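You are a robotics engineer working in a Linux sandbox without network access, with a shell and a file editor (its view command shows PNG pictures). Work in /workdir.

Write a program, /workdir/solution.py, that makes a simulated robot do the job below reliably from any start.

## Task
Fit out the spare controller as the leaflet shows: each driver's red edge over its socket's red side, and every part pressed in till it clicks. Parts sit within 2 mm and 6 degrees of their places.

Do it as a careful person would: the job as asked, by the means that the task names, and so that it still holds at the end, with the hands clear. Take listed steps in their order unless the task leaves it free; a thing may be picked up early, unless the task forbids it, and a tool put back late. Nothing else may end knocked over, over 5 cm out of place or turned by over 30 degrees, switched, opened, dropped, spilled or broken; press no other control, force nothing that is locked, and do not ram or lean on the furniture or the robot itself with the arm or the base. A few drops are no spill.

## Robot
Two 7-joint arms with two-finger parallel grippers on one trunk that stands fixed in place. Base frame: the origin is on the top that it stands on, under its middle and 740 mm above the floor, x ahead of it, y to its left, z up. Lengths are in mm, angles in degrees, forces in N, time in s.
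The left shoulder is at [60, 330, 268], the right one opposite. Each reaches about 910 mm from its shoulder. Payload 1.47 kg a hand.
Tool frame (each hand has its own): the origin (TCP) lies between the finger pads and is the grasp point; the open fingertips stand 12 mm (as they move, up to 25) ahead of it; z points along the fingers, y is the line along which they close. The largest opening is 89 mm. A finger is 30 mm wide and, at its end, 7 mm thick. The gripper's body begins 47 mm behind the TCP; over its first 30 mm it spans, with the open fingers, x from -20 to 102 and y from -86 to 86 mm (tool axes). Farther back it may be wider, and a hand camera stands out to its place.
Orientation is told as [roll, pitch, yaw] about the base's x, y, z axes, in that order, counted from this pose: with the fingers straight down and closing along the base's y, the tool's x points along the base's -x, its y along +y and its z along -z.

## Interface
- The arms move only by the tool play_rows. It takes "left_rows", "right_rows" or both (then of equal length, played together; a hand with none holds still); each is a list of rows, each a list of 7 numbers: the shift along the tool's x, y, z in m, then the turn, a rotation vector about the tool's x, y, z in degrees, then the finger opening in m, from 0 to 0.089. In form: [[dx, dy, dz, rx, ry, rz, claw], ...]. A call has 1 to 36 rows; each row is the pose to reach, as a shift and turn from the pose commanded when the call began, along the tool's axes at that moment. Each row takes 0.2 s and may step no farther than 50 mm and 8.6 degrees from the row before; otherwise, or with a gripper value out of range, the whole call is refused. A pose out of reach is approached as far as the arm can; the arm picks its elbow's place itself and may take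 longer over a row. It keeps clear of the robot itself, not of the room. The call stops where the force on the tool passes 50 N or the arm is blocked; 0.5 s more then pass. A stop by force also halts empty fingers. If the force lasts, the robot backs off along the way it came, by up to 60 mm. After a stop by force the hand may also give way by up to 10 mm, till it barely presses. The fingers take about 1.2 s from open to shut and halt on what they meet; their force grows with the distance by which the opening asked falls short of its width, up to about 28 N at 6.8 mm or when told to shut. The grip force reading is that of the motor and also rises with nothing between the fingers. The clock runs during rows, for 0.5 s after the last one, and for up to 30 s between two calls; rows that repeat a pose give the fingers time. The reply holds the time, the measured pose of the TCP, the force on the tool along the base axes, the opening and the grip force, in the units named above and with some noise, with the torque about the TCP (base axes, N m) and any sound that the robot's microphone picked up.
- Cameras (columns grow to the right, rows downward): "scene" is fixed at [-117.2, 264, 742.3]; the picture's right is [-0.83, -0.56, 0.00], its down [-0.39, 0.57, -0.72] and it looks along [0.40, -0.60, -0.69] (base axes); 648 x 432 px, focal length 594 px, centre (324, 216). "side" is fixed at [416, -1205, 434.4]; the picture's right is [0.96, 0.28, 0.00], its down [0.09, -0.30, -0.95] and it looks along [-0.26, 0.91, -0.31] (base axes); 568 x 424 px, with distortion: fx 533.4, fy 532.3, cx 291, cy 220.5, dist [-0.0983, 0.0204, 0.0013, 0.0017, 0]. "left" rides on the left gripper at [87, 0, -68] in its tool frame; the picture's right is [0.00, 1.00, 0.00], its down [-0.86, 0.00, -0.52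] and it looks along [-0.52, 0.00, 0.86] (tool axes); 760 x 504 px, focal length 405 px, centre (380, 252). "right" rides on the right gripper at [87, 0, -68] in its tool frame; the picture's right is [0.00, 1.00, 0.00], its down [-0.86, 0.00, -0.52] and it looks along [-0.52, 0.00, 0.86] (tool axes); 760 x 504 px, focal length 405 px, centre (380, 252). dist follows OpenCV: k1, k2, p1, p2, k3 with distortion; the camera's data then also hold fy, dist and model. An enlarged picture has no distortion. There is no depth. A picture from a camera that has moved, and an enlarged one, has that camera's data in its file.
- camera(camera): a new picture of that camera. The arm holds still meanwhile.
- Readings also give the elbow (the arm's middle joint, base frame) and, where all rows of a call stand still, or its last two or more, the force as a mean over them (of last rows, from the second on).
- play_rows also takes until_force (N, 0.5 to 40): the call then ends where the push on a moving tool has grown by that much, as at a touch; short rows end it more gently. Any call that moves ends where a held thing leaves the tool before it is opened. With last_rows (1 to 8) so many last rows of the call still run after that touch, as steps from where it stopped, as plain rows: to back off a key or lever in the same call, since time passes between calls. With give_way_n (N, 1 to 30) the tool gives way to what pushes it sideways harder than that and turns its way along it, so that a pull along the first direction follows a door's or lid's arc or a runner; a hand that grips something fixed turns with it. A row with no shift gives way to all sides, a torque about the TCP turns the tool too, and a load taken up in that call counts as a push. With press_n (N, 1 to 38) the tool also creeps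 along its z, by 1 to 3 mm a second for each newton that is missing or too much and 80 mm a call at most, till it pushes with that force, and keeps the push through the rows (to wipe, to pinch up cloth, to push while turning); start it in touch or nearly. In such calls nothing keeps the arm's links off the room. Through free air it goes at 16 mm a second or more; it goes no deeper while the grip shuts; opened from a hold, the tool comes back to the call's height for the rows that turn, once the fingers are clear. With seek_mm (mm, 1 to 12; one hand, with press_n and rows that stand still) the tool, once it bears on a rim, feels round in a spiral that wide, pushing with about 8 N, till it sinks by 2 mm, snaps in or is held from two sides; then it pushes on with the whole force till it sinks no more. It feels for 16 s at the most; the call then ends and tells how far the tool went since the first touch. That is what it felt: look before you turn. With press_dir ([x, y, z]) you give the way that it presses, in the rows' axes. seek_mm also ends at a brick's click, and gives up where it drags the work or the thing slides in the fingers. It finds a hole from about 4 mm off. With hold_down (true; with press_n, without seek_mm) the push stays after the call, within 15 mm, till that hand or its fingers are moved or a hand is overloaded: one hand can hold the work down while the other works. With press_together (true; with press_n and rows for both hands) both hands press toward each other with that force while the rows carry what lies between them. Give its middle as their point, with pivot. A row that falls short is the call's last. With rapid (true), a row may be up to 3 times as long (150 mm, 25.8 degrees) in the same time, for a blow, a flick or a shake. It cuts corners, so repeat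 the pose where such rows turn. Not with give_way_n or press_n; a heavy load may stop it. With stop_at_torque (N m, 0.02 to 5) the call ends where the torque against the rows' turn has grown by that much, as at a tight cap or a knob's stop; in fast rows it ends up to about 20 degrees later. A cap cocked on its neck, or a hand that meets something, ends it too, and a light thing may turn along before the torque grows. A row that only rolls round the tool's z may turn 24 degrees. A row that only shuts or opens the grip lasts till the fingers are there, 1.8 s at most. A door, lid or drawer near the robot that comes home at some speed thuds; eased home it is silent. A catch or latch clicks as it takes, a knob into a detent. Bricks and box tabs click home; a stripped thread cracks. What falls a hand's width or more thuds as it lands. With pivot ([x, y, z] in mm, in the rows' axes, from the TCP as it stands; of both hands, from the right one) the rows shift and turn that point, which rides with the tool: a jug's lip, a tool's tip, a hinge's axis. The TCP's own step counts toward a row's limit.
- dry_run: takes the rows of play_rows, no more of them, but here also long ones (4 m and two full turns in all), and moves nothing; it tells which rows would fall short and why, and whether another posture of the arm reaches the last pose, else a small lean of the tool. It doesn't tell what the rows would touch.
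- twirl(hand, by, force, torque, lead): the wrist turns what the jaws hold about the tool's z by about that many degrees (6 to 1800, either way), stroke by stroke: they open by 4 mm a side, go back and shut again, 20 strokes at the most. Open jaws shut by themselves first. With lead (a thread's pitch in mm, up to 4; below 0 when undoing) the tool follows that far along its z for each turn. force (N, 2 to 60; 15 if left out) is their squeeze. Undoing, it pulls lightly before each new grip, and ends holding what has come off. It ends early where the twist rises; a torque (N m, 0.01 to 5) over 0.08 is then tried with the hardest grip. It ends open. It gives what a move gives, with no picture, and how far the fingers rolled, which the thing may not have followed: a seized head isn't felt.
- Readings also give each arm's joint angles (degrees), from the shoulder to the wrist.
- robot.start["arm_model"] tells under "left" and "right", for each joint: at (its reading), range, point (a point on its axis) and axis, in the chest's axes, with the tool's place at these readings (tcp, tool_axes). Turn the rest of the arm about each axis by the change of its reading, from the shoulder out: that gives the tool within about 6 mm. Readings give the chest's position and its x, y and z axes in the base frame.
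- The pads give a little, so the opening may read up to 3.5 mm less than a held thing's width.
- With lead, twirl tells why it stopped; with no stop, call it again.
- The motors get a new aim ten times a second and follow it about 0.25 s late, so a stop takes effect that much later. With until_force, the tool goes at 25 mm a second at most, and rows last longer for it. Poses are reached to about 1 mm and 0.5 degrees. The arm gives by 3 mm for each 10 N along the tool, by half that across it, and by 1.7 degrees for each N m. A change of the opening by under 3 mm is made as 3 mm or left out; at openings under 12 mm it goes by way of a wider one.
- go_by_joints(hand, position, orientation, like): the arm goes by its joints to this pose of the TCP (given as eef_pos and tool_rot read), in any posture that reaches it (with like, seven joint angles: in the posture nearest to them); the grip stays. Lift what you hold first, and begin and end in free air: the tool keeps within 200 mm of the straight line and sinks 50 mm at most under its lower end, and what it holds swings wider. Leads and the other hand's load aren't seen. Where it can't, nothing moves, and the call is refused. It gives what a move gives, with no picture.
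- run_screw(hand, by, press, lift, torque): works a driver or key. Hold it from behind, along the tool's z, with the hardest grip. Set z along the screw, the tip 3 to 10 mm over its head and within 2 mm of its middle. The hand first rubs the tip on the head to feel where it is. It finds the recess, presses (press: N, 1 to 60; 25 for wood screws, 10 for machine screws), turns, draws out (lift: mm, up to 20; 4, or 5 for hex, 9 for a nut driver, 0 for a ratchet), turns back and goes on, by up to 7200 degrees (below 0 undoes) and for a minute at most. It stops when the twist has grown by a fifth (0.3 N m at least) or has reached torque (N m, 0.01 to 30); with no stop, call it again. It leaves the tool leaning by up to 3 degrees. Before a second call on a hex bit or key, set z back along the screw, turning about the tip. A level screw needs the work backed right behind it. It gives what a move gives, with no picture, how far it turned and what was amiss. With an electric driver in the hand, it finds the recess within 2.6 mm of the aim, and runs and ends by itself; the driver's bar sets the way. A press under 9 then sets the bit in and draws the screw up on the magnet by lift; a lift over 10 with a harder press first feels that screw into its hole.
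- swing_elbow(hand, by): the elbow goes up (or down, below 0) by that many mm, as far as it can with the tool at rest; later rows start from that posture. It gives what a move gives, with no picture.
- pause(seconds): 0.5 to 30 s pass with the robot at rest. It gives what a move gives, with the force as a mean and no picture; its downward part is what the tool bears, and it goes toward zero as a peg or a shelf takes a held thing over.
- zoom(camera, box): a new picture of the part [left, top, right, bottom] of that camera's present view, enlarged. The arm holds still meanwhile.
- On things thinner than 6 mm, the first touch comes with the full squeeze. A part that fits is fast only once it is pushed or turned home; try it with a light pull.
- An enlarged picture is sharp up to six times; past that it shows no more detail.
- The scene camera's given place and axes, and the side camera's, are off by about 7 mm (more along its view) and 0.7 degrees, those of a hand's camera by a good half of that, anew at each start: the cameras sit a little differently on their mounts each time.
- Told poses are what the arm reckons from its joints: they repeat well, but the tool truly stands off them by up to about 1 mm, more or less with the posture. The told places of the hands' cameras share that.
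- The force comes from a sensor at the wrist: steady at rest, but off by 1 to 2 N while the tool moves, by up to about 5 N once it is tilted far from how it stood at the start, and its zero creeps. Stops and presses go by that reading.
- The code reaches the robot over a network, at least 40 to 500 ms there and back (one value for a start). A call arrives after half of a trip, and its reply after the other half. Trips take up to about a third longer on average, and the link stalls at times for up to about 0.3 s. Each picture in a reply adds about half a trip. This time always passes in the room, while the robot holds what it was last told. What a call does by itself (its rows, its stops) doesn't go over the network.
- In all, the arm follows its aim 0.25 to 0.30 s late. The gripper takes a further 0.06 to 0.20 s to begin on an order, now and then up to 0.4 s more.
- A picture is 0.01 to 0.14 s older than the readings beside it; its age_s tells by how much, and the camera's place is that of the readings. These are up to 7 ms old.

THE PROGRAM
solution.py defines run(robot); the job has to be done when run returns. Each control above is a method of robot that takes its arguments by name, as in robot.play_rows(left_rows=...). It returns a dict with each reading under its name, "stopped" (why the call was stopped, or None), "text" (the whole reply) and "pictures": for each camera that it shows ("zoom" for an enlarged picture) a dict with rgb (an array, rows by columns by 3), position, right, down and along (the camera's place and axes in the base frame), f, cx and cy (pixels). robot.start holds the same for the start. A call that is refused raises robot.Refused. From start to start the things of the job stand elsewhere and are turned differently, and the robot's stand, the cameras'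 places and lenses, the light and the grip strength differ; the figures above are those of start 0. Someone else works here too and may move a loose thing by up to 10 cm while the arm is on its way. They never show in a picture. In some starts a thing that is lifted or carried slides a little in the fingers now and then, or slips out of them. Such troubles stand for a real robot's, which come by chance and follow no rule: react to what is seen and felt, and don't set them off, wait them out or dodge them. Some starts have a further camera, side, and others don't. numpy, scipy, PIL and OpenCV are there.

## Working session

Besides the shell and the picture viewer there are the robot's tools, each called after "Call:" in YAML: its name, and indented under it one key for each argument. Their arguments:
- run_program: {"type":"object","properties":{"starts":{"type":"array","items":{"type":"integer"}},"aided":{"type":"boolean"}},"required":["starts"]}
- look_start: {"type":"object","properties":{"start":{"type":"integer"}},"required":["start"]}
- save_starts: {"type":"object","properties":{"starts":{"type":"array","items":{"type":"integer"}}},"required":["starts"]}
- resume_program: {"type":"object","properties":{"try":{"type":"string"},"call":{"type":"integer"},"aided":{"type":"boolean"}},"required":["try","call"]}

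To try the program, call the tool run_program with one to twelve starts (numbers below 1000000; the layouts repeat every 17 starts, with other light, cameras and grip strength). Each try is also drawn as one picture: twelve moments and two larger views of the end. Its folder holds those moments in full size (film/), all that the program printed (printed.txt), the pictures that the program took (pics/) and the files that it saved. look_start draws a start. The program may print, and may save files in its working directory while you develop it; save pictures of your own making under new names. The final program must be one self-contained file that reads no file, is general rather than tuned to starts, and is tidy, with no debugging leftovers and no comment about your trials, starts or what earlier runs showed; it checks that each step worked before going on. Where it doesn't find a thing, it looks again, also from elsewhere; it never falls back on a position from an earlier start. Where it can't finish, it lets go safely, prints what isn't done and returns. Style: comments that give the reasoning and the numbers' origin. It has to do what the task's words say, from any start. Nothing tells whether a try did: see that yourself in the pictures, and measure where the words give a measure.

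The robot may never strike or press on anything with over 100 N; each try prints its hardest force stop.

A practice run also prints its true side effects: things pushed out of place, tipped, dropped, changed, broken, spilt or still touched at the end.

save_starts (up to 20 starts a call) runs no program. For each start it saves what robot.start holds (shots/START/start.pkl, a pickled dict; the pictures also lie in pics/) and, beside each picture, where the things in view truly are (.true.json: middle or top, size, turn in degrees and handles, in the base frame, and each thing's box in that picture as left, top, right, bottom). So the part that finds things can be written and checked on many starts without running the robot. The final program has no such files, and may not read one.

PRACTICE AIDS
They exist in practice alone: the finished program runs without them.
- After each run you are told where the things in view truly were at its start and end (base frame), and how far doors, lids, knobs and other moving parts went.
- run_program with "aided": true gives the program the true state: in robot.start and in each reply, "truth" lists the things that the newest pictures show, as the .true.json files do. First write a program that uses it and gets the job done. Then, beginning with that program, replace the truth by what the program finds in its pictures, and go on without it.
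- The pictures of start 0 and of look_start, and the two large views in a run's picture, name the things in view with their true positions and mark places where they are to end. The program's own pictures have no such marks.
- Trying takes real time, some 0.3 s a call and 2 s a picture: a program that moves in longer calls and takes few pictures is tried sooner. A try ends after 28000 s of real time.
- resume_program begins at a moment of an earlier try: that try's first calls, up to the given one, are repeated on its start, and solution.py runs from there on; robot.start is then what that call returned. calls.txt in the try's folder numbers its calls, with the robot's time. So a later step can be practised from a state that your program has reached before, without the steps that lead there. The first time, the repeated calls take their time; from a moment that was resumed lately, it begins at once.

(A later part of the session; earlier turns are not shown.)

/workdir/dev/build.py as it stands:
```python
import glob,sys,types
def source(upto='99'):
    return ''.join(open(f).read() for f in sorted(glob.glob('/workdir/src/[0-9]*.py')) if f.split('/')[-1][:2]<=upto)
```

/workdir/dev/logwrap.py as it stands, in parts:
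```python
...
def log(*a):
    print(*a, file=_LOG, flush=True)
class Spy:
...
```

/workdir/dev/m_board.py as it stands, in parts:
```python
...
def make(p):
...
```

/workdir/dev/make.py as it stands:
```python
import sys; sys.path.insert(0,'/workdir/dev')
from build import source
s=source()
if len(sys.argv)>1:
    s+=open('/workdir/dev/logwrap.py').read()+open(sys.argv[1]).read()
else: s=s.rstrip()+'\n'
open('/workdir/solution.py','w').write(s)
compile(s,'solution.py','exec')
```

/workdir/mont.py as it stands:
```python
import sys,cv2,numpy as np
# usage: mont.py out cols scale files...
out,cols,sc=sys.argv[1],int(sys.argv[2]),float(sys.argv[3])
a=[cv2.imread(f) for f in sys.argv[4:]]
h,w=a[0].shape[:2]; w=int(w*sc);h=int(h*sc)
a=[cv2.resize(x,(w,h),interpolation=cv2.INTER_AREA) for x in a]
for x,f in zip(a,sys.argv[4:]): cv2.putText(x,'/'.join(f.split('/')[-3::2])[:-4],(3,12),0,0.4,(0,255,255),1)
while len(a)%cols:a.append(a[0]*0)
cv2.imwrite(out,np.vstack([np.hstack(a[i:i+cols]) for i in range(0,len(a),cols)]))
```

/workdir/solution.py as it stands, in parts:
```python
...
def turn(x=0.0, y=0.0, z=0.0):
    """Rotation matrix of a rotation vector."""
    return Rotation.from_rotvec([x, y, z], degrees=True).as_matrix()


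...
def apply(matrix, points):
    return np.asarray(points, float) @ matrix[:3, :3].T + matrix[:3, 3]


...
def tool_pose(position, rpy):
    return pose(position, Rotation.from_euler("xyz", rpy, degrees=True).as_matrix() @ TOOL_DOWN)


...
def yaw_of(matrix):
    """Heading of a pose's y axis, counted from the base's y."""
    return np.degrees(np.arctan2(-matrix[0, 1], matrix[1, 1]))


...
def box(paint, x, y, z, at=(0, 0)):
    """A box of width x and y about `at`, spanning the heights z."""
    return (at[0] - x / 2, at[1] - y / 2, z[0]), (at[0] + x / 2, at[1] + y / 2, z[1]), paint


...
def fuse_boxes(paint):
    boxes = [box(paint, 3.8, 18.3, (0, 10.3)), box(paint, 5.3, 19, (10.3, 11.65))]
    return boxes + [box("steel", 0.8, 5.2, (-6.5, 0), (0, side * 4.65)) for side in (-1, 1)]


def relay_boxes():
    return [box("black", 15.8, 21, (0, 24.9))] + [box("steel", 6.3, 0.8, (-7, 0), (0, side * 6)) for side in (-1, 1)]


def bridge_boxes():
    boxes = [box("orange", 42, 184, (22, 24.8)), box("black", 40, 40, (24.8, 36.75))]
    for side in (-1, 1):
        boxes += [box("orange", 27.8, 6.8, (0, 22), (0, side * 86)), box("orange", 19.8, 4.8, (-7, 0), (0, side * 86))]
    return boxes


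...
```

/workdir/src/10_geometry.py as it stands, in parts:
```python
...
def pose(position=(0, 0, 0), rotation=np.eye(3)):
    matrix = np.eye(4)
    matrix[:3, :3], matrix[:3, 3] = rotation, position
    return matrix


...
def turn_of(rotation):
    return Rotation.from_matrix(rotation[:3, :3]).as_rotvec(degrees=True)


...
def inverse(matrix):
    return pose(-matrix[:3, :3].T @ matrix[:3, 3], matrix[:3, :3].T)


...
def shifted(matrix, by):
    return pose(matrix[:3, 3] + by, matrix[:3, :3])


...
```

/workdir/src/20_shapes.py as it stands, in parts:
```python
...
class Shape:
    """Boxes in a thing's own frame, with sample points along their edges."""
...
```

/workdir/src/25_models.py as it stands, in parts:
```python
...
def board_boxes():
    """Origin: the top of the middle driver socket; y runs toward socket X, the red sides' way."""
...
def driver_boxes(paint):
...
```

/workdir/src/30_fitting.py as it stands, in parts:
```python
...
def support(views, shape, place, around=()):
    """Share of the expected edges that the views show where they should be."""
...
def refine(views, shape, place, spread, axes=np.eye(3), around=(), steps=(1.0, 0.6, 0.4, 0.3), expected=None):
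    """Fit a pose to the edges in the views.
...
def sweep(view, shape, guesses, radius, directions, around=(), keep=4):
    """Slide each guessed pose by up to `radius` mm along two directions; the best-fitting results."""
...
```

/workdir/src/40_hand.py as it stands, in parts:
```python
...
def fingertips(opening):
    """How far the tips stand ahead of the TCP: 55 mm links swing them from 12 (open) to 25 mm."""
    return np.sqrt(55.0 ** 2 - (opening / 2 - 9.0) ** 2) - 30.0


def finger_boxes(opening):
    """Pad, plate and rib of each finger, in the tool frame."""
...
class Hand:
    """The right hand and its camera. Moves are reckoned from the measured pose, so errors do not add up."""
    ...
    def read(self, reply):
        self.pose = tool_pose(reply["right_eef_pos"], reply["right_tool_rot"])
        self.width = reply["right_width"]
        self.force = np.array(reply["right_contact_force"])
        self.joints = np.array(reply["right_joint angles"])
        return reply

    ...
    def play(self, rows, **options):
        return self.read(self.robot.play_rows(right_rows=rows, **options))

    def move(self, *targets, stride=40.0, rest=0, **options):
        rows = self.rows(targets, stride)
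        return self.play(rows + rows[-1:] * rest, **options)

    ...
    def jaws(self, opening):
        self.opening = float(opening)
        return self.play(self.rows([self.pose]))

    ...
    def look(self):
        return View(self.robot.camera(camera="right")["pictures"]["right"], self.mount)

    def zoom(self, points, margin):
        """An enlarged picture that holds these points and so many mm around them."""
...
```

View /workdir/pics/a.png

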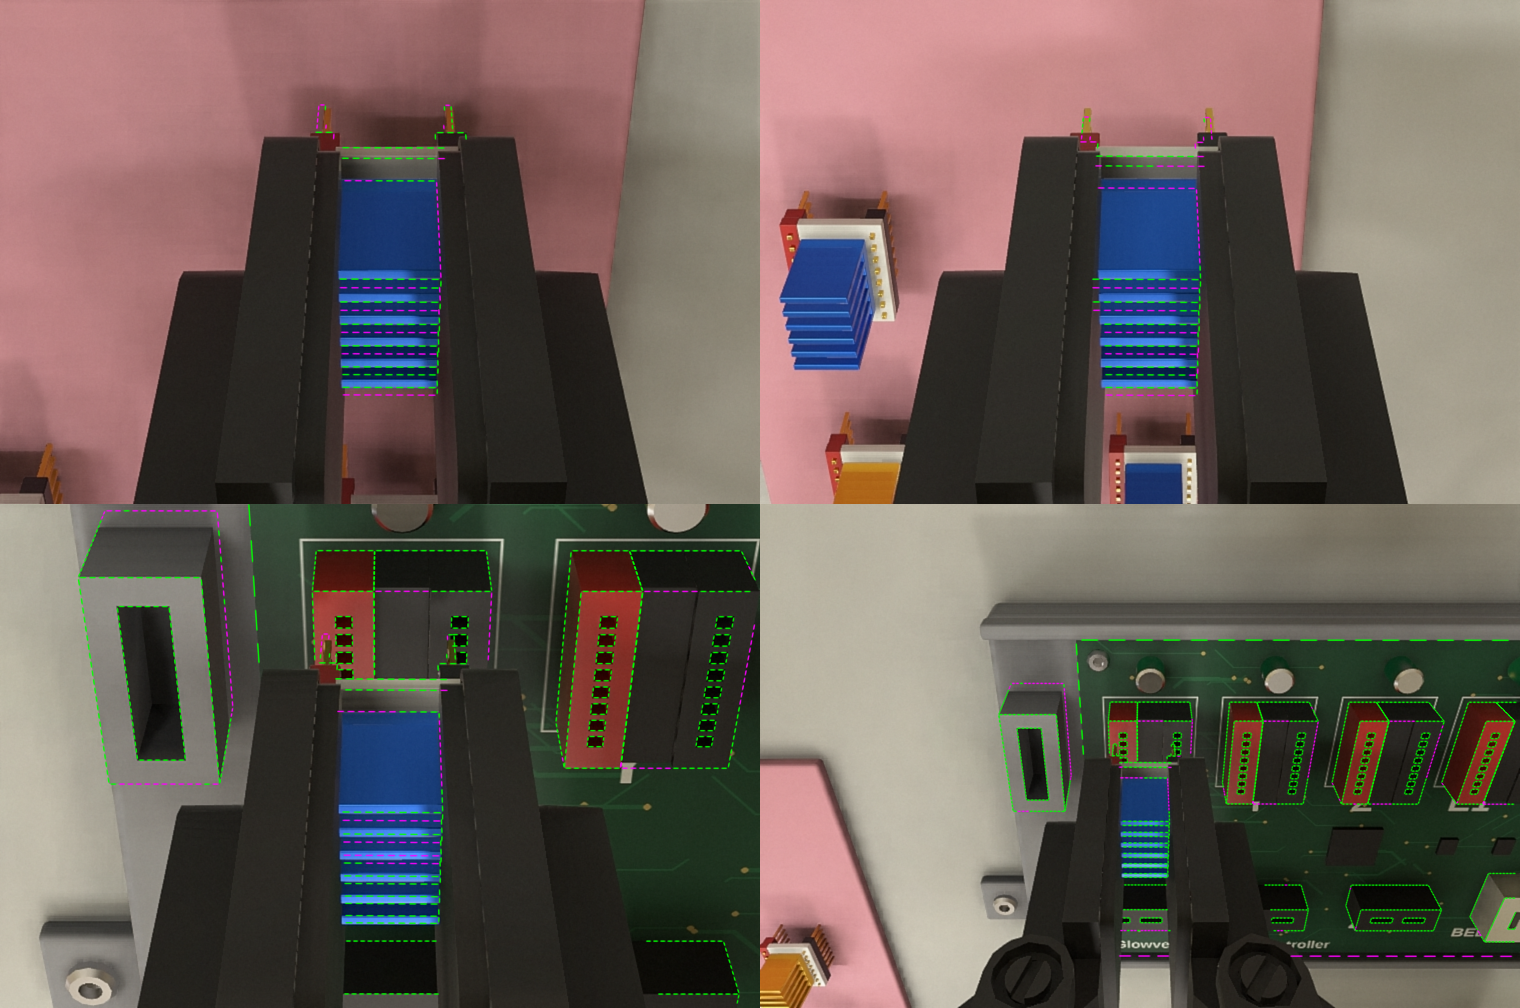

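```bash
cd /workdir; cat >> src/30_fitting.py <<'E'
def locate(view, shape, guesses, radius, spread, axes=np.eye(3), around=()):
    """The best fit within `radius` mm of the guesses, along the first two of `axes`: pose and support."""
    best = guesses[0], 0.0
    for start in sweep(view, shape, guesses, radius, axes.T[:2], around):
        place = refine([view], shape, start, spread, axes, around, steps=(0.6, 0.5, 0.4, 0.3, 0.3))
        best = max(best, (place, support([view], shape, place, around)), key=lambda result: result[1])
    return best


E
cat > dev/x2.py <<'E'
def run(robot):
    robot=Spy(robot); h=Hand.__new__(Hand); h.robot=robot; h.read(robot.start); h.opening=0; shots=[]
    h.mount=np.array([-0.25,2.4,1.83,0.25,0.13,0.11]); h.lens=h.look(); h.lens_on_tool=inverse(h.pose)@h.lens.told
    BOARD=Shape(board_boxes()); sh=Shape(driver_boxes('blue'))
    held=pose([.7,-.34,30.2],np.diag([1.,-1,-1])); B=pose([275.2,-306.5,20.4])
    def measure():
        nonlocal held,B
        goal=B@pose([0,58,0])
        v=h.zoom(np.array([goal[:3,3],goal[:3,3]+[0,0,24]]),18); shots.append(('h',v,h.pose.copy(),h.width))
        F=(Shape(finger_boxes(h.width),99),h.pose)
        T,s=locate(v,sh,[h.pose@held],2,[2,2,2,.5,2,.5],around=[F]); held=inverse(h.pose)@T
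        B,s2=locate(v,BOARD,[B],2,[2,2,2,.3,.3,.5],around=[F,(sh,T)])
        rel=inverse(B@pose([0,58,0]))@T
        log('  REL',rel[:3,3],turn_of(rel),round(s,2),round(s2,2),'held',held[:3,3],'B',B[:3,3],turn_of(B))
    measure()
    for dx,dy in [(0,0),(.5,0),(-.5,0),(1,0),(-1,0),(0,.7),(0,-.7),(0,1.2),(0,-1.2),(0,0)]:
        log('== offset',dx,dy)
        at=lambda z: B@pose([dx,58+dy,z])@inverse(held)
        h.move(at(15),at(8.5),stride=5,rest=1); measure()
        h.move(at(2.5),stride=1,until_force=3,rest=1); measure()
        h.move(shifted(h.pose,[0,0,8]),stride=4)
    at=lambda z: B@pose([0,58,z])@inverse(held)
    h.move(at(15),at(8.5),stride=5,rest=1); measure()
    for z in (5,4,3,2,1,0,-1,-2,-3,-4,-5,-6,-7,-8):
        h.play([[0,0,.001,0,0,0,0]]*2)
        if h.force[2]>38: break
    measure()
    pickle.dump([(t,v.rgb,v.f,v.centre,v.told,p,w) for t,v,p,w in shots],open('shots.pkl','wb'))
import pickle
E
python3 dev/make.py dev/x2.py; cat runs/009_start0/calls.txt | tail -3
```

```text
22 34.9 s play_rows
23 35.1 s zoom
24 35.4 s zoom
```

Call:
resume_program:
  try: "009_start0"
  call: 22

```text
start 0: the program ran to its end; ended at 113 s after 69 calls; force stops 0; side effects: driver z is still touched; picture: runs/010_start0/film.png
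truly, at the start (base frame, mm): blue stepper driver middle [137.0, -131.0, 16.0], turned -90.0 degrees; blue stepper driver middle [188.0, -80.0, 16.0], turned -90.0 degrees; blue stepper driver middle [241.0, -130.0, 16.0], turned -90.0 degrees; gold stepper driver middle [189.0, -130.0, 16.0], turned -90.0 degrees; gold stepper driver middle [136.0, -81.0, 16.0], turned -90.0 degrees; red fuse middle [283.0, -473.0, 15.0], turned -108.0 degrees; blue fuse middle [195.0, -444.0, 15.0], turned -108.0 degrees; yellow fuse middle [239.0, -458.0, 15.0], turned -108.0 degrees; bed relay middle [326.0, -487.0, 22.0], turned -108.0 degrees; fan bridge middle [391.0, -396.0, 22.0], turned -91.0 degrees; carriage leaflet middle [549.0, 188.0, 133.0], turned -90.0 degrees; carriage wheel middle [230.0, -12.0, 17.0], turned -90.0 degrees; thumb nut middle [266.0, 160.0, 41.0], turned -90.0 degrees; wheel stand middle [230.0, -12.0, 9.0], turned -90.0 degrees; carriage wheel middle [266.0, 160.0, 19.0], turned -90.0 degrees; front plate middle [236.0, 188.0, 38.0], turned -90.0 degrees
truly, at the end (base frame, mm): blue stepper driver middle [137.0, -131.0, 16.0], turned -90.0 degrees; blue stepper driver middle [188.0, -80.0, 16.0], turned -90.0 degrees; blue stepper driver middle [277.0, -247.0, 26.0], turned -90.0 degrees; gold stepper driver middle [189.0, -130.0, 16.0], turned -90.0 degrees; gold stepper driver middle [136.0, -81.0, 16.0], turned -90.0 degrees; red fuse middle [283.0, -473.0, 15.0], turned -108.0 degrees; blue fuse middle [195.0, -444.0, 15.0], turned -108.0 degrees; yellow fuse middle [239.0, -458.0, 15.0], turned -108.0 degrees; bed relay middle [326.0, -487.0, 22.0], turned -108.0 degrees; fan bridge middle [391.0, -396.0, 22.0], turned -91.0 degrees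; antistatic mat middle [188.0, -105.0, 2.0], turned -90.0 degrees; fuse stand middle [261.0, -466.0, 7.0], turned -108.0 degrees; carriage wheel middle [230.0, -12.0, 17.0], turned -90.0 degrees; wheel stand middle [230.0, -12.0, 9.0], turned -90.0 degrees; carriage leaflet middle [549.0, 188.0, 133.0], turned -90.0 degrees; controller leaflet middle [576.0, -372.0, 133.0], turned -92.0 degrees
```

```bash
cd /workdir; grep -v zoom runs/010_start0/log.txt | sed -e "s/play_rows {'right_rows': //" -e 's/\["right joints allow[^"]*"/[/' -e 's/ q=\[[^]]*\]//' -e 's/ T=\[[^]]*\]//' -e "s/'[0-9]*x\.\.\[[^]]*\]'//" | cut -c1-200
```

```text
#1 camera right
  REL [ 2.82  1.39 13.91] [ 0.01 -0.23 -0.07] 0.83 0.87 held [ 0.69 -0.48 30.53] B [ 275.41 -306.53   20.38] [-0.3   0.33 -0.03]
== offset 0 0
#3 } t=37.3 p=[274.6, -248.3, 59.4] r=[0.1, 0.1, -180.0] F=[-0.2, -0.2, 0.0] w=9.9 g=27.9 stop=None []
  REL [0.05 0.75 8.86] [ 0.05 -0.19 -0.05] 0.81 0.88 held [ 0.56 -0.56 30.79] B [ 275.09 -306.59   20.09] [-0.32  0.35 -0.02]
#5 , 'until_force': 3} t=40.1 p=[275.0, -248.5, 52.7] r=[-0.1, -0.5, -179.9] F=[0.2, 0.1, 0.4] w=9.9 g=27.7 stop=None []
  REL [0.1  0.37 2.1 ] [0.22 0.41 0.02] 0.87 0.85 held [ 0.71 -0.33 30.76] B [ 275.31 -306.49   20.17] [-0.33  0.35 -0.01]
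#7 } t=41.8 p=[274.9, -248.8, 60.7] r=[0.0, -0.6, -179.9] F=[0.0, 0.0, -0.1] w=9.9 g=27.8 stop=None []
== offset 0.5 0
#8 } t=43.3 p=[274.9, -248.7, 58.6] r=[0.1, 0.1, -179.9] F=[0.0, 0.1, 0.0] w=9.9 g=28.1 stop=None []
  REL [0.44 0.34 8.29] [-0.11 -0.23  0.  ] 0.85 0.88 held [ 1.02 -0.51 30.49] B [ 275.46 -306.63   20.17] [-0.34  0.36 -0.02]
#10 , 'until_force': 3} t=46.0 p=[275.2, -248.9, 53.0] r=[0.1, 0.1, -179.9] F=[-0.3, 0.2, 0.0] w=9.9 g=28.5 stop=None []
  REL [0.56 0.13 2.61] [-0.14 -0.35  0.01] 0.79 0.83 held [ 0.53 -0.52 30.49] B [ 275.21 -306.58   20.26] [-0.35  0.36 -0.  ]
#12 } t=47.8 p=[275.4, -249.4, 61.4] r=[0.1, 0.1, -179.9] F=[-0.1, 0.1, -0.1] w=9.9 g=27.9 stop=None []
== offset -0.5 0
#13 } t=49.4 p=[273.7, -249.5, 58.2] r=[-0.2, -0.2, -179.9] F=[0.0, 0.0, -0.1] w=9.9 g=27.5 stop=None []
  REL [-1.01 -0.4   7.71] [ 0.01 -0.05  0.01] 0.83 0.86 held [ 0.77 -0.52 30.57] B [ 275.3  -306.51   20.27] [-0.35  0.36 -0.02]
#15 , 'until_force': 3} t=52.0 p=[274.9, -248.7, 53.7] r=[0.0, -0.5, -179.9] F=[1.6, 0.2, 0.2] w=9.9 g=27.5 stop=None []
  REL [0.3  0.33 3.29] [-0.19  0.24  0.06] 0.78 0.84 held [ 0.84 -0.57 30.64] B [ 275.12 -306.48   20.12] [-0.35  0.32 -0.02]
#17 } t=53.8 p=[274.3, -248.8, 61.3] r=[0.0, -0.6, -179.9] F=[-0.2, 0.2, 0.1] w=9.9 g=28.0 stop=None []
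== offset 1 0
#18 } t=55.3 p=[276.1, -248.9, 59.1] r=[-0.3, -0.2, -179.9] F=[0.0, 0.1, 0.0] w=9.9 g=28.3 stop=None []
  REL [1.26 0.41 8.62] [ 0.06 -0.03  0.09] 0.84 0.87 held [ 0.39 -0.69 30.56] B [ 275.05 -306.51   20.28] [-0.35  0.37 -0.02]
#20 , 'until_force': 3} t=58.2 p=[275.3, -249.1, 52.7] r=[-0.3, -0.2, -179.9] F=[-0.1, 0.2, -0.1] w=9.9 g=27.7 stop=None []
  REL [0.6  0.03 2.44] [0.07 0.14 0.19] 0.82 0.83 held [ 0.8  -0.48 30.45] B [ 275.36 -306.5    20.14] [-0.33  0.36 -0.02]
#22 } t=59.9 p=[275.3, -249.1, 60.7] r=[-0.3, -0.2, -179.9] F=[0.0, -0.1, -0.1] w=9.9 g=27.9 stop=None []
== offset -1 0
#23 } t=61.4 p=[273.6, -249.8, 58.7] r=[-0.3, -0.2, -179.9] F=[0.0, 0.0, -0.1] w=9.9 g=27.6 stop=None []
  REL [-1.21 -0.63  8.43] [-0.02 -0.01  0.21] 0.86 0.86 held [ 0.53 -0.54 30.49] B [ 275.17 -306.51   20.12] [-0.35  0.35 -0.01]
#25 , 'until_force': 3} t=63.6 p=[273.8, -249.4, 56.1] r=[-0.3, -0.2, 179.6] F=[0.5, -0.2, 0.4] w=9.9 g=27.5 stop=stopped in row 5 (right hand): the force on the tool changed by as much as was asked; 
  REL [-0.73 -0.37  5.81] [-0.11  0.11 -0.27] 0.85 0.88 held [ 0.78 -0.34 30.41] B [ 275.16 -306.57   20.24] [-0.36  0.35 -0.02]
#27 } t=65.2 p=[273.8, -249.0, 64.4] r=[-0.3, -0.2, 179.5] F=[0.0, 0.0, 0.1] w=9.9 g=28.0 stop=None []
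== offset 0 0.7
#28 } t=66.7 p=[274.7, -248.6, 58.9] r=[-0.3, -0.2, -179.9] F=[0.1, 0.0, 0.1] w=9.9 g=27.7 stop=None []
  REL [-0.03  0.43  8.5 ] [-0.29  0.07  0.21] 0.83 0.88 held [ 0.58 -0.41 30.51] B [ 275.12 -306.51   20.23] [-0.34  0.36 -0.03]
#30 , 'until_force': 3} t=69.6 p=[274.6, -248.6, 53.1] r=[-0.6, 0.2, -179.9] F=[0.4, -0.2, 0.0] w=9.9 g=27.9 stop=None []
  REL [0.16 0.41 2.63] [ 0.09 -0.44  0.26] 0.86 0.84 held [ 0.64 -0.18 30.56] B [ 275.14 -306.52   20.27] [-0.34  0.35 -0.03]
#32 } t=71.2 p=[274.8, -248.2, 61.1] r=[-0.6, 0.2, -179.9] F=[-0.2, 0.2, 0.4] w=9.9 g=27.9 stop=None []
== offset 0 -0.7
#33 } t=72.8 p=[274.1, -250.1, 58.3] r=[-0.3, -0.2, 179.6] F=[0.3, 0.0, 0.1] w=9.9 g=27.7 stop=None []
  REL [-0.62 -1.1   7.89] [-0.32  0.   -0.26] 0.84 0.87 held [ 0.46 -0.46 30.6 ] B [ 275.01 -306.43   20.15] [-0.35  0.36 -0.02]
#35 , 'until_force': 3} t=75.3 p=[275.0, -249.2, 53.4] r=[-0.7, -0.5, 179.6] F=[0.3, 0.5, 0.0] w=9.9 g=28.3 stop=None []
  REL [ 0.2  -0.07  3.05] [ 0.11  0.34 -0.15] 0.86 0.84 held [ 0.88 -0.18 30.54] B [ 275.37 -306.59   20.15] [-0.33  0.34 -0.03]
#37 } t=77.0 p=[275.0, -249.2, 61.5] r=[-0.7, -0.5, 179.6] F=[0.3, 0.0, 0.0] w=9.9 g=28.2 stop=None []
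== offset 0 1.2
#38 } t=78.5 p=[274.6, -248.3, 59.0] r=[-1.0, -0.1, -179.9] F=[0.1, 0.2, 0.1] w=9.9 g=27.6 stop=None []
  REL [-0.17  1.11  8.55] [ 0.38 -0.1   0.37] 0.85 0.88 held [ 0.51 -0.6  30.7 ] B [ 275.17 -306.32   20.09] [-0.31  0.34 -0.01]
#40 , 'until_force': 3} t=80.8 p=[274.6, -248.6, 56.0] r=[-0.6, 0.1, -180.0] F=[0.0, 0.0, -0.1] w=9.9 g=28.2 stop=stopped in row 5 (right hand): the force on the tool changed by as much as was asked; 
  REL [0.09 0.58 5.75] [-0.03 -0.36  0.31] 0.88 0.87 held [ 1.04 -0.19 30.41] B [ 275.56 -306.7    20.19] [-0.34  0.35 -0.01]
#42 } t=82.4 p=[274.6, -248.4, 64.3] r=[-0.6, 0.2, -180.0] F=[-0.2, 0.0, 0.1] w=9.9 g=28.3 stop=None []
== offset 0 -1.2
#43 } t=83.9 p=[274.6, -250.2, 58.4] r=[-0.7, -0.5, 179.6] F=[-0.1, -0.1, 0.1] w=9.9 g=28.1 stop=None []
  REL [-0.33 -1.03  8.07] [-0.01  0.25 -0.06] 0.87 0.86 held [ 0.57 -0.48 30.54] B [ 275.17 -306.37   20.14] [-0.34  0.36 -0.01]
#45 , 'until_force': 3} t=86.6 p=[275.3, -249.4, 53.7] r=[-0.8, -0.5, 179.6] F=[0.1, 1.2, -0.4] w=9.9 g=28.1 stop=stopped in row 7 (right hand): the force on the tool changed by as much as was asked; 
  REL [ 0.35 -0.1   3.26] [ 0.07  0.35 -0.06] 0.8 0.85 held [ 0.57 -0.47 30.66] B [ 275.26 -306.42   20.12] [-0.33  0.34  0.01]
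#47 } t=88.2 p=[275.0, -249.0, 62.0] r=[-0.7, -0.5, 179.6] F=[0.0, 0.0, 0.1] w=9.9 g=27.7 stop=None []
== offset 0 0
#48 } t=89.8 p=[274.6, -249.4, 59.1] r=[-1.0, -0.1, 179.6] F=[-0.1, 0.0, 0.2] w=9.9 g=27.8 stop=None []
  REL [ 0.09 -0.14  8.56] [ 0.18 -0.14 -0.02] 0.83 0.88 held [ 0.82 -0.38 30.71] B [ 275.22 -306.39   20.16] [-0.32  0.35 -0.01]
#50 , 'until_force': 3} t=92.6 p=[275.1, -249.3, 53.0] r=[-1.0, -0.1, 179.6] F=[0.3, 0.4, 0.0] w=9.9 g=27.5 stop=None []
  REL [ 0.35 -0.12  2.63] [ 0.23 -0.28  0.01] 0.82 0.84 held [ 0.68 -0.22 30.49] B [ 275.35 -306.44   20.22] [-0.33  0.36 -0.02]
#52 } t=94.3 p=[275.0, -249.7, 61.0] r=[-0.7, -0.5, 179.6] F=[0.0, 0.0, 0.0] w=9.9 g=28.3 stop=None []
#53 } t=95.8 p=[274.7, -249.0, 59.1] r=[-0.7, -0.5, 179.6] F=[0.3, 0.3, 0.1] w=9.9 g=28.1 stop=None []
  REL [0.02 0.22 8.49] [-0.08  0.23  0.05] 0.85 0.88 held [ 0.83 -0.39 30.84] B [ 275.18 -306.5    20.12] [-0.34  0.35 -0.01]
#55 } t=97.5 p=[274.9, -248.8, 57.8] r=[-0.7, -0.5, 179.6] F=[0.1, 0.0, 0.2] w=9.9 g=28.1 stop=None []
#56 } t=98.6 p=[274.8, -249.0, 56.8] r=[-0.7, -0.5, 179.6] F=[0.1, 0.1, 0.1] w=9.9 g=27.8 stop=None []
#57 } t=99.7 p=[274.7, -248.8, 55.7] r=[-0.7, -0.5, 179.6] F=[-0.1, 0.2, 0.1] w=9.9 g=28.1 stop=None []
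#58 } t=100.9 p=[275.0, -249.0, 54.6] r=[-0.7, -0.4, 179.6] F=[0.6, 0.2, 0.0] w=9.9 g=28.2 stop=None []
#59 } t=102.0 p=[275.0, -249.2, 53.6] r=[-0.7, -0.5, 179.6] F=[0.4, 0.1, -0.1] w=9.9 g=27.8 stop=None []
#60 } t=103.2 p=[275.0, -249.1, 52.6] r=[-0.7, -0.5, 179.6] F=[0.2, 0.2, 0.2] w=9.9 g=28.2 stop=None []
#61 } t=104.3 p=[275.1, -249.0, 52.1] r=[-0.7, -0.5, 179.6] F=[-0.2, 0.3, 2.5] w=9.9 g=27.8 stop=None []
#62 } t=105.4 p=[275.1, -249.0, 52.1] r=[-0.7, -0.5, 179.6] F=[-0.1, 0.0, 3.6] w=9.9 g=27.8 stop=None []
#63 } t=106.6 p=[275.1, -248.9, 52.1] r=[-0.8, -0.1, 179.6] F=[-0.7, -0.2, 7.3] w=9.9 g=28.3 stop=None []
#64 } t=107.7 p=[275.1, -248.8, 52.1] r=[-0.6, 0.0, 179.6] F=[-0.1, -2.4, 10.3] w=9.9 g=28.2 stop=None []
#65 } t=108.8 p=[275.2, -248.6, 52.0] r=[-0.4, 0.0, 179.7] F=[-0.6, -2.5, 13.8] w=9.9 g=28.1 stop=None []
#66 } t=110.0 p=[275.2, -248.7, 52.0] r=[-0.5, -0.2, 179.8] F=[-2.6, -1.4, 17.0] w=9.9 g=28.1 stop=None []
#67 } t=111.1 p=[275.3, -248.6, 51.9] r=[-0.5, -0.2, 179.8] F=[-3.3, -1.6, 20.5] w=9.9 g=27.7 stop=None []
#68 } t=112.3 p=[275.3, -248.8, 50.9] r=[-0.4, -0.2, 179.8] F=[-3.7, -1.8, 20.7] w=9.9 g=28.4 stop=None [, 'heard: snap']
  REL [0.36 0.22 0.52] [-0.39 -0.03  0.25] 0.8 0.84 held [ 0.59 -0.43 30.62] B [ 275.4  -306.39   20.12] [-0.35  0.35 -0.03]
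```

```bash
cd /workdir
cat > dev/x3.py <<'E'
def run(robot):
    robot=Spy(robot); h=Hand(robot); h.mount=np.array([-0.25,2.4,1.83,0.25,0.13,0.11])+[.4,0,0,0,0,0]; shots=[]
    def Z(tag,pts,m):
        v=h.zoom(np.array(pts,float).reshape(-1,3),m); shots.append((tag,v,h.pose.copy(),h.width)); return v
    h.move(tool_pose([260,-330,330],[0,0,0]))
    h.read(robot.go_by_joints(hand='right',position=[260,-330,330],orientation=[0,0,180],like=[95,-30,-80,150,125,-45,-110]))
    G=tool_pose([0,0,0],[0,0,180])
    BOARD=Shape(board_boxes()); B=pose([275.2,-306.5,20.2])
    ST=Shape([box('stand',400,400,(-1,12))]),pose([280,-470,0])
    for name,sh,at,yaw,w,bite,legs,seat in [('red',Shape(fuse_boxes('red')),[283,-473,12.5],-18,19,3.5,6.5,[-56,62,.5]),('relay',Shape(relay_boxes()),[326,-487,12.5],-18,21,10,7,[-56,-54,.5]),('bridge',Shape(bridge_boxes(),2),[391,-396,7],-1,40,27,7,[0,0,.5])]:
        log('=====',name)
        T=pose(at,turn(z=yaw)); grip=shifted(G,[0,0,bite+fingertips(w)]); A=[ST] if name!='bridge' else []
        h.opening=w+14
        h.move(pose([h.pose[0,3],h.pose[1,3],130],h.pose[:3,:3]),shifted(T@grip,[0,0,70]),shifted(T@grip,[0,0,33]),rest=1)
        v=Z(name+'pick',apply(T,sh.corners),10)
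        T,s=locate(v,sh,[T],4,[3,3,2,.3,.3,3],around=A+[(Shape(finger_boxes(h.width),99),h.pose)]); log(name,T[:3,3],turn_of(T),s)
        T=pose(T[:3,3],turn(z=yaw_of(T))); grasp=T@grip
        h.move(shifted(grasp,[0,0,20])); h.move(grasp,stride=5,until_force=4)
        Z(name+'around',apply(T,sh.corners),10)
        h.jaws(0); Z(name+'gripped',apply(T,sh.corners),10)
        held=inverse(h.pose)@T
        h.move(shifted(grasp,[0,0,12]),stride=2,until_force=20); h.move(shifted(grasp,[0,0,55]),stride=10,rest=1); Z(name+'lifted',apply(h.pose@held,sh.corners),10)
        def measure():
            nonlocal held,B
            goal=B@pose(seat)
            v=Z(name+'hover',np.r_[apply(goal,sh.corners),apply(h.pose@held,sh.corners)],14)
            F=(Shape(finger_boxes(h.width),99),h.pose)
            T,s=locate(v,sh,[h.pose@held],2,[1.5,1.5,1.5,.3,2,.3],around=[F]); held=inverse(h.pose)@T
            B,s2=locate(v,BOARD,[B],3,[2,2,2,.3,.3,.5],around=[F,(sh,T)])
            rel=inverse(B@pose(seat))@T
            log('  REL',rel[:3,3],turn_of(rel),round(s,2),round(s2,2),'held',held[:3,3],'B',B[:3,3],turn_of(B))
        at=lambda z: B@pose(seat)@pose([0,0,z])@inverse(held)
        h.move(at(65),at(legs+10),rest=1); measure()
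        h.move(at(legs+2.5),stride=4,rest=1); measure()
        h.move(at(2.5),stride=1,until_force=3,rest=1); measure()
        if (inverse(B@pose(seat))@h.pose@held)[2,3]<legs-1.5:
            for z in range(16):
                r=h.play([[0,0,.001,0,0,0,0]]*2)
                if h.force[2]>40 or 'heard' in r['text']: log(list(r.keys())); break
            measure()
        h.jaws(w+8); h.move(shifted(h.pose,[0,0,35]),stride=10)
        Z(name+'seated',apply(B@pose(seat),sh.corners),14)
    pickle.dump([(t,v.rgb,v.f,v.centre,v.told,p,w) for t,v,p,w in shots],open('shots.pkl','wb'))
import pickle
E
python3 dev/make.py dev/x3.py; cat > dev/lg.sh <<'E'
grep -v ' zoom \| camera ' $1 | sed -e "s/play_rows {'right_rows': //" -e 's/\["right joints allow[^"]*"/[/' -e 's/ q=\[[^]]*\]//' -e 's/ T=\[[^]]*\]//' -e "s/'[0-9]*x\.\.\[[^]]*\]'//" -e 's/stop=None//' -e 's/(right hand): the force on the tool changed by as much as was asked/FORCE/' | cut -c1-${2:-200}
E
```

```text
(no output)
```

Call:
run_program:
  starts: [0]

```text
start 0: the program ran to its end; ended at 88 s after 66 calls; force stops 0; side effects: none; picture: runs/011_start0/film.png
truly, at the start (base frame, mm): blue stepper driver middle [137.0, -131.0, 16.0], turned -90.0 degrees; blue stepper driver middle [188.0, -80.0, 16.0], turned -90.0 degrees; blue stepper driver middle [241.0, -130.0, 16.0], turned -90.0 degrees; gold stepper driver middle [189.0, -130.0, 16.0], turned -90.0 degrees; gold stepper driver middle [136.0, -81.0, 16.0], turned -90.0 degrees; red fuse middle [283.0, -473.0, 15.0], turned -108.0 degrees; blue fuse middle [195.0, -444.0, 15.0], turned -108.0 degrees; yellow fuse middle [239.0, -458.0, 15.0], turned -108.0 degrees; bed relay middle [326.0, -487.0, 22.0],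 turned -108.0 degrees; fan bridge middle [391.0, -396.0, 22.0], turned -91.0 degrees; carriage leaflet middle [549.0, 188.0, 133.0], turned -90.0 degrees; carriage wheel middle [230.0, -12.0, 17.0], turned -90.0 degrees; thumb nut middle [266.0, 160.0, 41.0], turned -90.0 degrees; wheel stand middle [230.0, -12.0, 9.0], turned -90.0 degrees; carriage wheel middle [266.0, 160.0, 19.0], turned -90.0 degrees; front plate middle [236.0, 188.0, 38.0], turned -90.0 degrees
truly, at the end (base frame, mm): blue stepper driver middle [137.0, -131.0, 16.0], turned -90.0 degrees; blue stepper driver middle [188.0, -80.0, 16.0], turned -90.0 degrees; blue stepper driver middle [241.0, -130.0, 16.0], turned -90.0 degrees; gold stepper driver middle [189.0, -130.0, 16.0], turned -90.0 degrees; gold stepper driver middle [136.0, -81.0, 16.0], turned -90.0 degrees; red fuse middle [221.0, -243.0, 29.0], turned -90.0 degrees; blue fuse middle [195.0, -444.0, 15.0], turned -108.0 degrees; yellow fuse middle [239.0, -458.0, 15.0], turned -108.0 degrees; bed relay middle [249.0, -424.0, 13.0], turned 127.0 degrees; fan bridge middle [277.0, -305.0, 36.0], turned -90.0 degrees; fuse stand middle [260.0, -466.0, 7.0], turned -108.0 degrees; antistatic mat middle [188.0, -105.0, 2.0], turned -90.0 degrees; carriage leaflet middle [549.0, 188.0, 133.0], turned -90.0 degrees; controller leaflet middle [576.0, -372.0, 133.0], turned -92.0 degrees; carriage wheel middle [230.0, -12.0, 17.0], turned -90.0 degrees; wheel stand middle [230.0, -12.0, 9.0], turned -90.0 degrees
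```

```bash
cd /workdir; sh dev/lg.sh runs/011_start0/log.txt 420; python3 mont.py pics/a.png 4 0.52 runs/011_start0/pics/*_zoom.png
```

```text
#1 } t=3.9 p=[260.2, -330.9, 330.7] r=[0.0, -0.2, 0.1] F=[0.0, 0.0, 0.3] w=88.8 g=0.0  []
#2 go_by_joints {'hand': 'right', 'position': [260, -330, 330], 'orientation': [0, 0, 180], 'like': [95, -30, -80, 150, 125, -45, -110]} t=12.5 p=[260.1, -330.5, 330.6] r=[0.0, 0.0, 179.9] F=[-0.1, -0.1, 0.2] w=88.8 g=0.0  []
===== red
#3 } t=15.6 p=[282.7, -473.3, 73.3] r=[0.0, 0.0, 162.1] F=[0.1, 0.1, 0.3] w=32.8 g=0.2  []
red [ 280.58 -472.6    12.81] [ -0.01  -0.02 -18.44] 0.8843960416379265
#5 } t=16.9 p=[281.2, -471.7, 61.6] r=[0.0, 0.0, 161.6] F=[0.0, 0.0, 0.3] w=32.8 g=0.1  []
#6 , 'until_force': 4} t=18.7 p=[280.7, -472.5, 41.4] r=[0.0, 0.0, 161.6] F=[0.1, -0.1, 0.2] w=32.8 g=0.1  []
#8 } t=20.3 p=[280.5, -472.6, 40.6] r=[0.0, 0.0, 161.6] F=[-0.1, -0.3, 0.3] w=19.2 g=28.2  []
#10 , 'until_force': 20} t=22.8 p=[280.9, -472.7, 53.9] r=[0.0, 0.0, 161.6] F=[-0.1, -0.1, -0.1] w=19.2 g=27.7  []
#11 } t=24.7 p=[280.1, -473.1, 95.9] r=[0.0, 0.1, 161.6] F=[-0.1, -0.2, 0.1] w=19.2 g=27.6  []
#13 } t=27.6 p=[219.6, -243.7, 65.7] r=[0.0, -0.3, 179.7] F=[-0.1, -0.1, 0.1] w=19.2 g=27.7  []
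  REL [ 0.33  0.53 16.85] [ 0.1  -0.73 -0.18] 0.75 0.89 held [-0.15  0.32 28.3 ] B [ 274.76 -306.74   20.07] [-0.09  0.08 -0.17]
#15 } t=29.3 p=[220.2, -244.9, 57.7] r=[0.3, -0.6, 179.8] F=[-0.1, 0.0, 0.0] w=19.2 g=27.8  []
  REL [ 0.57 -0.69  8.74] [-0.18 -0.58 -0.08] 0.68 0.86 held [-0.3   0.07 28.55] B [ 274.82 -306.61   19.91] [-0.11  0.13 -0.18]
#17 , 'until_force': 3} t=31.4 p=[220.2, -244.1, 55.0] r=[-0.1, -0.9, -179.7] F=[0.1, 0.1, 0.1] w=19.2 g=27.6 stop=stopped in row 5 FORCE; the commanded pose now lies on the row's line, as far along as the tool got [, "stopped in row 5 (right hand): the force on the tool changed by as much as was asked; the commanded pose now lies on the row's line, as far along as the tool got"]
  REL [0.28 0.3  5.89] [0.22 0.44 0.38] 0.67 0.92 held [-0.61  0.17 28.66] B [ 274.66 -306.7    19.93] [-0.13  0.18 -0.17]
#19 } t=32.9 p=[220.2, -244.2, 54.9] r=[-0.1, -0.9, -179.8] F=[0.0, 0.2, 0.2] w=27.2 g=0.1  []
#20 } t=34.5 p=[220.1, -244.3, 90.7] r=[-0.1, -0.9, -179.8] F=[-0.1, 0.2, 0.3] w=27.2 g=0.1  []
===== relay
#22 } t=37.6 p=[325.1, -487.2, 80.1] r=[0.2, -0.2, 161.8] F=[-0.2, -0.3, 0.3] w=35.2 g=0.0  []
relay [ 325.31 -487.59   15.68] [ -0.04   0.08 -18.36] 0.6828556308620612
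#24 } t=38.9 p=[325.6, -487.2, 70.0] r=[0.2, -0.1, 161.8] F=[0.2, -0.1, 0.3] w=35.2 g=0.2  []
#25 , 'until_force': 4} t=40.4 p=[325.6, -487.2, 51.1] r=[-0.2, 0.1, 161.7] F=[0.1, -0.1, 0.2] w=35.2 g=0.0  []
#27 } t=42.3 p=[325.7, -487.4, 51.4] r=[-0.2, 0.2, 161.7] F=[0.0, 0.0, 0.4] w=22.1 g=28.0  []
#29 , 'until_force': 20} t=44.7 p=[325.0, -487.8, 62.7] r=[-0.2, 0.1, 161.7] F=[-0.2, 0.2, 0.0] w=22.1 g=27.5  []
#30 } t=46.6 p=[325.8, -487.2, 105.8] r=[0.1, -0.2, 161.7] F=[-0.1, 0.1, -0.2] w=22.1 g=27.8  []
#32 } t=49.3 p=[218.9, -360.0, 73.5] r=[0.1, -0.1, 179.6] F=[-0.3, -0.1, -0.1] w=22.1 g=27.7  []
  REL [ 2.72 -1.24 17.43] [-0.12 -1.2  -0.45] 0.59 0.92 held [ 2.4   0.75 35.7 ] B [ 274.45 -305.66   19.47] [-0.13  0.29 -0.03]
#34 } t=51.3 p=[217.8, -359.4, 66.8] r=[-0.4, -1.0, -179.9] F=[0.7, 0.5, 3.6] w=22.1 g=28.3  []
  REL [ 1.69 -0.31 11.03] [ 0.42 -0.69  0.02] 0.64 0.92 held [ 3.44  0.87 35.25] B [ 274.87 -305.75   19.47] [-0.14  0.39 -0.02]
#36 , 'until_force': 3} t=52.8 p=[217.7, -359.3, 66.8] r=[-0.3, -1.1, -180.0] F=[-0.1, -0.1, 0.5] w=22.1 g=28.2 stop=stopped in row 2 FORCE; the commanded pose now lies on the row's line, as far along as the tool got [, "stopped in row 2 (right hand): the force on the tool changed by as much as was asked; the commanded pose now lies on the row's line, as far along as the tool got"]
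  REL [ 1.91 -0.38 11.31] [ 0.36 -0.92 -0.09] 0.69 0.92 held [ 3.77  0.92 35.02] B [ 274.82 -305.72   19.33] [-0.15  0.45 -0.03]
#38 } t=54.3 p=[217.7, -359.3, 66.6] r=[-0.1, -1.3, -180.0] F=[0.0, -0.1, 0.0] w=28.8 g=0.0  []
#39 } t=55.8 p=[217.6, -359.4, 101.9] r=[-0.1, -1.3, -179.9] F=[0.1, -0.1, -0.1] w=28.8 g=0.0  []
===== bridge
#41 } t=58.5 p=[391.2, -395.7, 90.4] r=[0.0, -0.1, 178.9] F=[-0.2, 0.0, 0.1] w=54.1 g=0.0  []
bridge [ 388.45 -396.92    6.61] [-0.14  0.25 -1.2 ] 0.787749780390545
#43 } t=59.8 p=[388.5, -396.6, 78.0] r=[-0.1, -0.1, 178.9] F=[-0.2, -0.1, 0.1] w=54.1 g=0.0  []
#44 , 'until_force': 4} t=61.6 p=[388.2, -396.9, 57.6] r=[-0.1, -0.1, 178.9] F=[0.1, 0.0, 0.1] w=54.1 g=0.0  []
#46 } t=63.4 p=[388.1, -397.1, 57.6] r=[0.0, 0.0, 179.0] F=[0.1, 0.1, 0.2] w=40.0 g=28.1  []
#48 , 'until_force': 20} t=65.7 p=[388.7, -397.1, 69.4] r=[0.0, 0.1, 178.5] F=[0.0, -0.1, -0.5] w=40.0 g=28.1  []
#49 } t=67.6 p=[388.4, -397.0, 112.3] r=[0.0, 0.2, 178.9] F=[0.1, 0.1, -0.5] w=40.0 g=27.6  []
#51 } t=70.1 p=[274.8, -305.5, 87.5] r=[0.2, -0.5, -180.0] F=[-0.2, -0.1, -0.3] w=40.0 g=27.6  []
  REL [ 0.02 -0.06 16.52] [-0.07  0.52 -0.14] 0.6 0.76 held [ 0.41  0.4  50.51] B [ 274.59 -306.07   19.97] [-0.16  0.53 -0.06]
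#53 } t=72.1 p=[274.8, -305.6, 81.0] r=[-0.1, -0.1, -179.5] F=[0.0, 0.0, -0.4] w=40.0 g=27.8  []
  REL [0.34 0.09 9.88] [0.27 0.18 0.36] 0.6 0.69 held [ 0.26  0.32 50.59] B [ 274.53 -305.96   20.04] [-0.19  0.55 -0.06]
#55 , 'until_force': 3} t=75.3 p=[274.0, -305.6, 74.0] r=[0.4, 0.2, 180.0] F=[0.0, -0.1, -0.4] w=40.0 g=28.1  []
  REL [-0.01 -0.23  2.8 ] [-0.22 -0.15 -0.14] 0.61 0.65 held [ 0.56  0.64 50.72] B [ 274.73 -306.37   19.99] [-0.2   0.45 -0.05]
#57 } t=77.2 p=[274.1, -305.7, 73.1] r=[0.3, 0.2, 180.0] F=[0.1, 0.0, 0.2] w=40.0 g=28.1  []
#58 } t=78.3 p=[274.0, -305.5, 72.7] r=[0.1, 0.0, 180.0] F=[0.0, -0.1, 3.3] w=40.0 g=27.9  []
#59 } t=79.5 p=[274.3, -305.5, 72.6] r=[0.1, 0.0, 180.0] F=[-0.6, -0.5, 6.6] w=40.0 g=28.4  []
#60 } t=80.6 p=[274.4, -305.6, 72.8] r=[0.1, 0.0, -180.0] F=[-0.4, 0.0, 9.7] w=40.0 g=27.9  []
#61 } t=81.8 p=[274.4, -305.5, 72.7] r=[0.1, 0.0, -180.0] F=[-1.6, -0.1, 13.4] w=40.0 g=27.8  []
#62 } t=82.9 p=[274.1, -305.7, 71.4] r=[0.2, 0.0, -180.0] F=[-2.5, -1.9, 14.5] w=40.0 g=27.6  [, 'heard: snap']
['stopped', 'text', 'time_s', 'left_eef_pos', 'left_tool_rot', 'left_contact_force', 'left_torque', 'left_width', 'left_grip_force', 'left_joint angles', 'left_elbow', 'right_eef_pos', 'right_tool_rot', 'right_contact_force', 'right_torque', 'right_width', 'right_grip_force', 'right_joint angles', 'right_elbow', "right joints allow a turn about the tool's z of", 'chest position', 'chest axes', 'heard', 'pictures']
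  REL [-0.02 -0.08  0.36] [ 0.04  0.04 -0.09] 0.62 0.6 held [ 0.75  0.51 50.64] B [ 274.87 -306.31   19.9 ] [-0.21  0.44 -0.04]
#64 } t=85.7 p=[274.1, -305.8, 71.3] r=[0.1, 0.0, 180.0] F=[-0.1, -0.1, 0.3] w=48.0 g=0.1  []
#65 } t=87.2 p=[273.7, -305.7, 102.7] r=[0.5, 0.3, -180.0] F=[0.1, 0.0, 0.1] w=48.0 g=0.1  []
```

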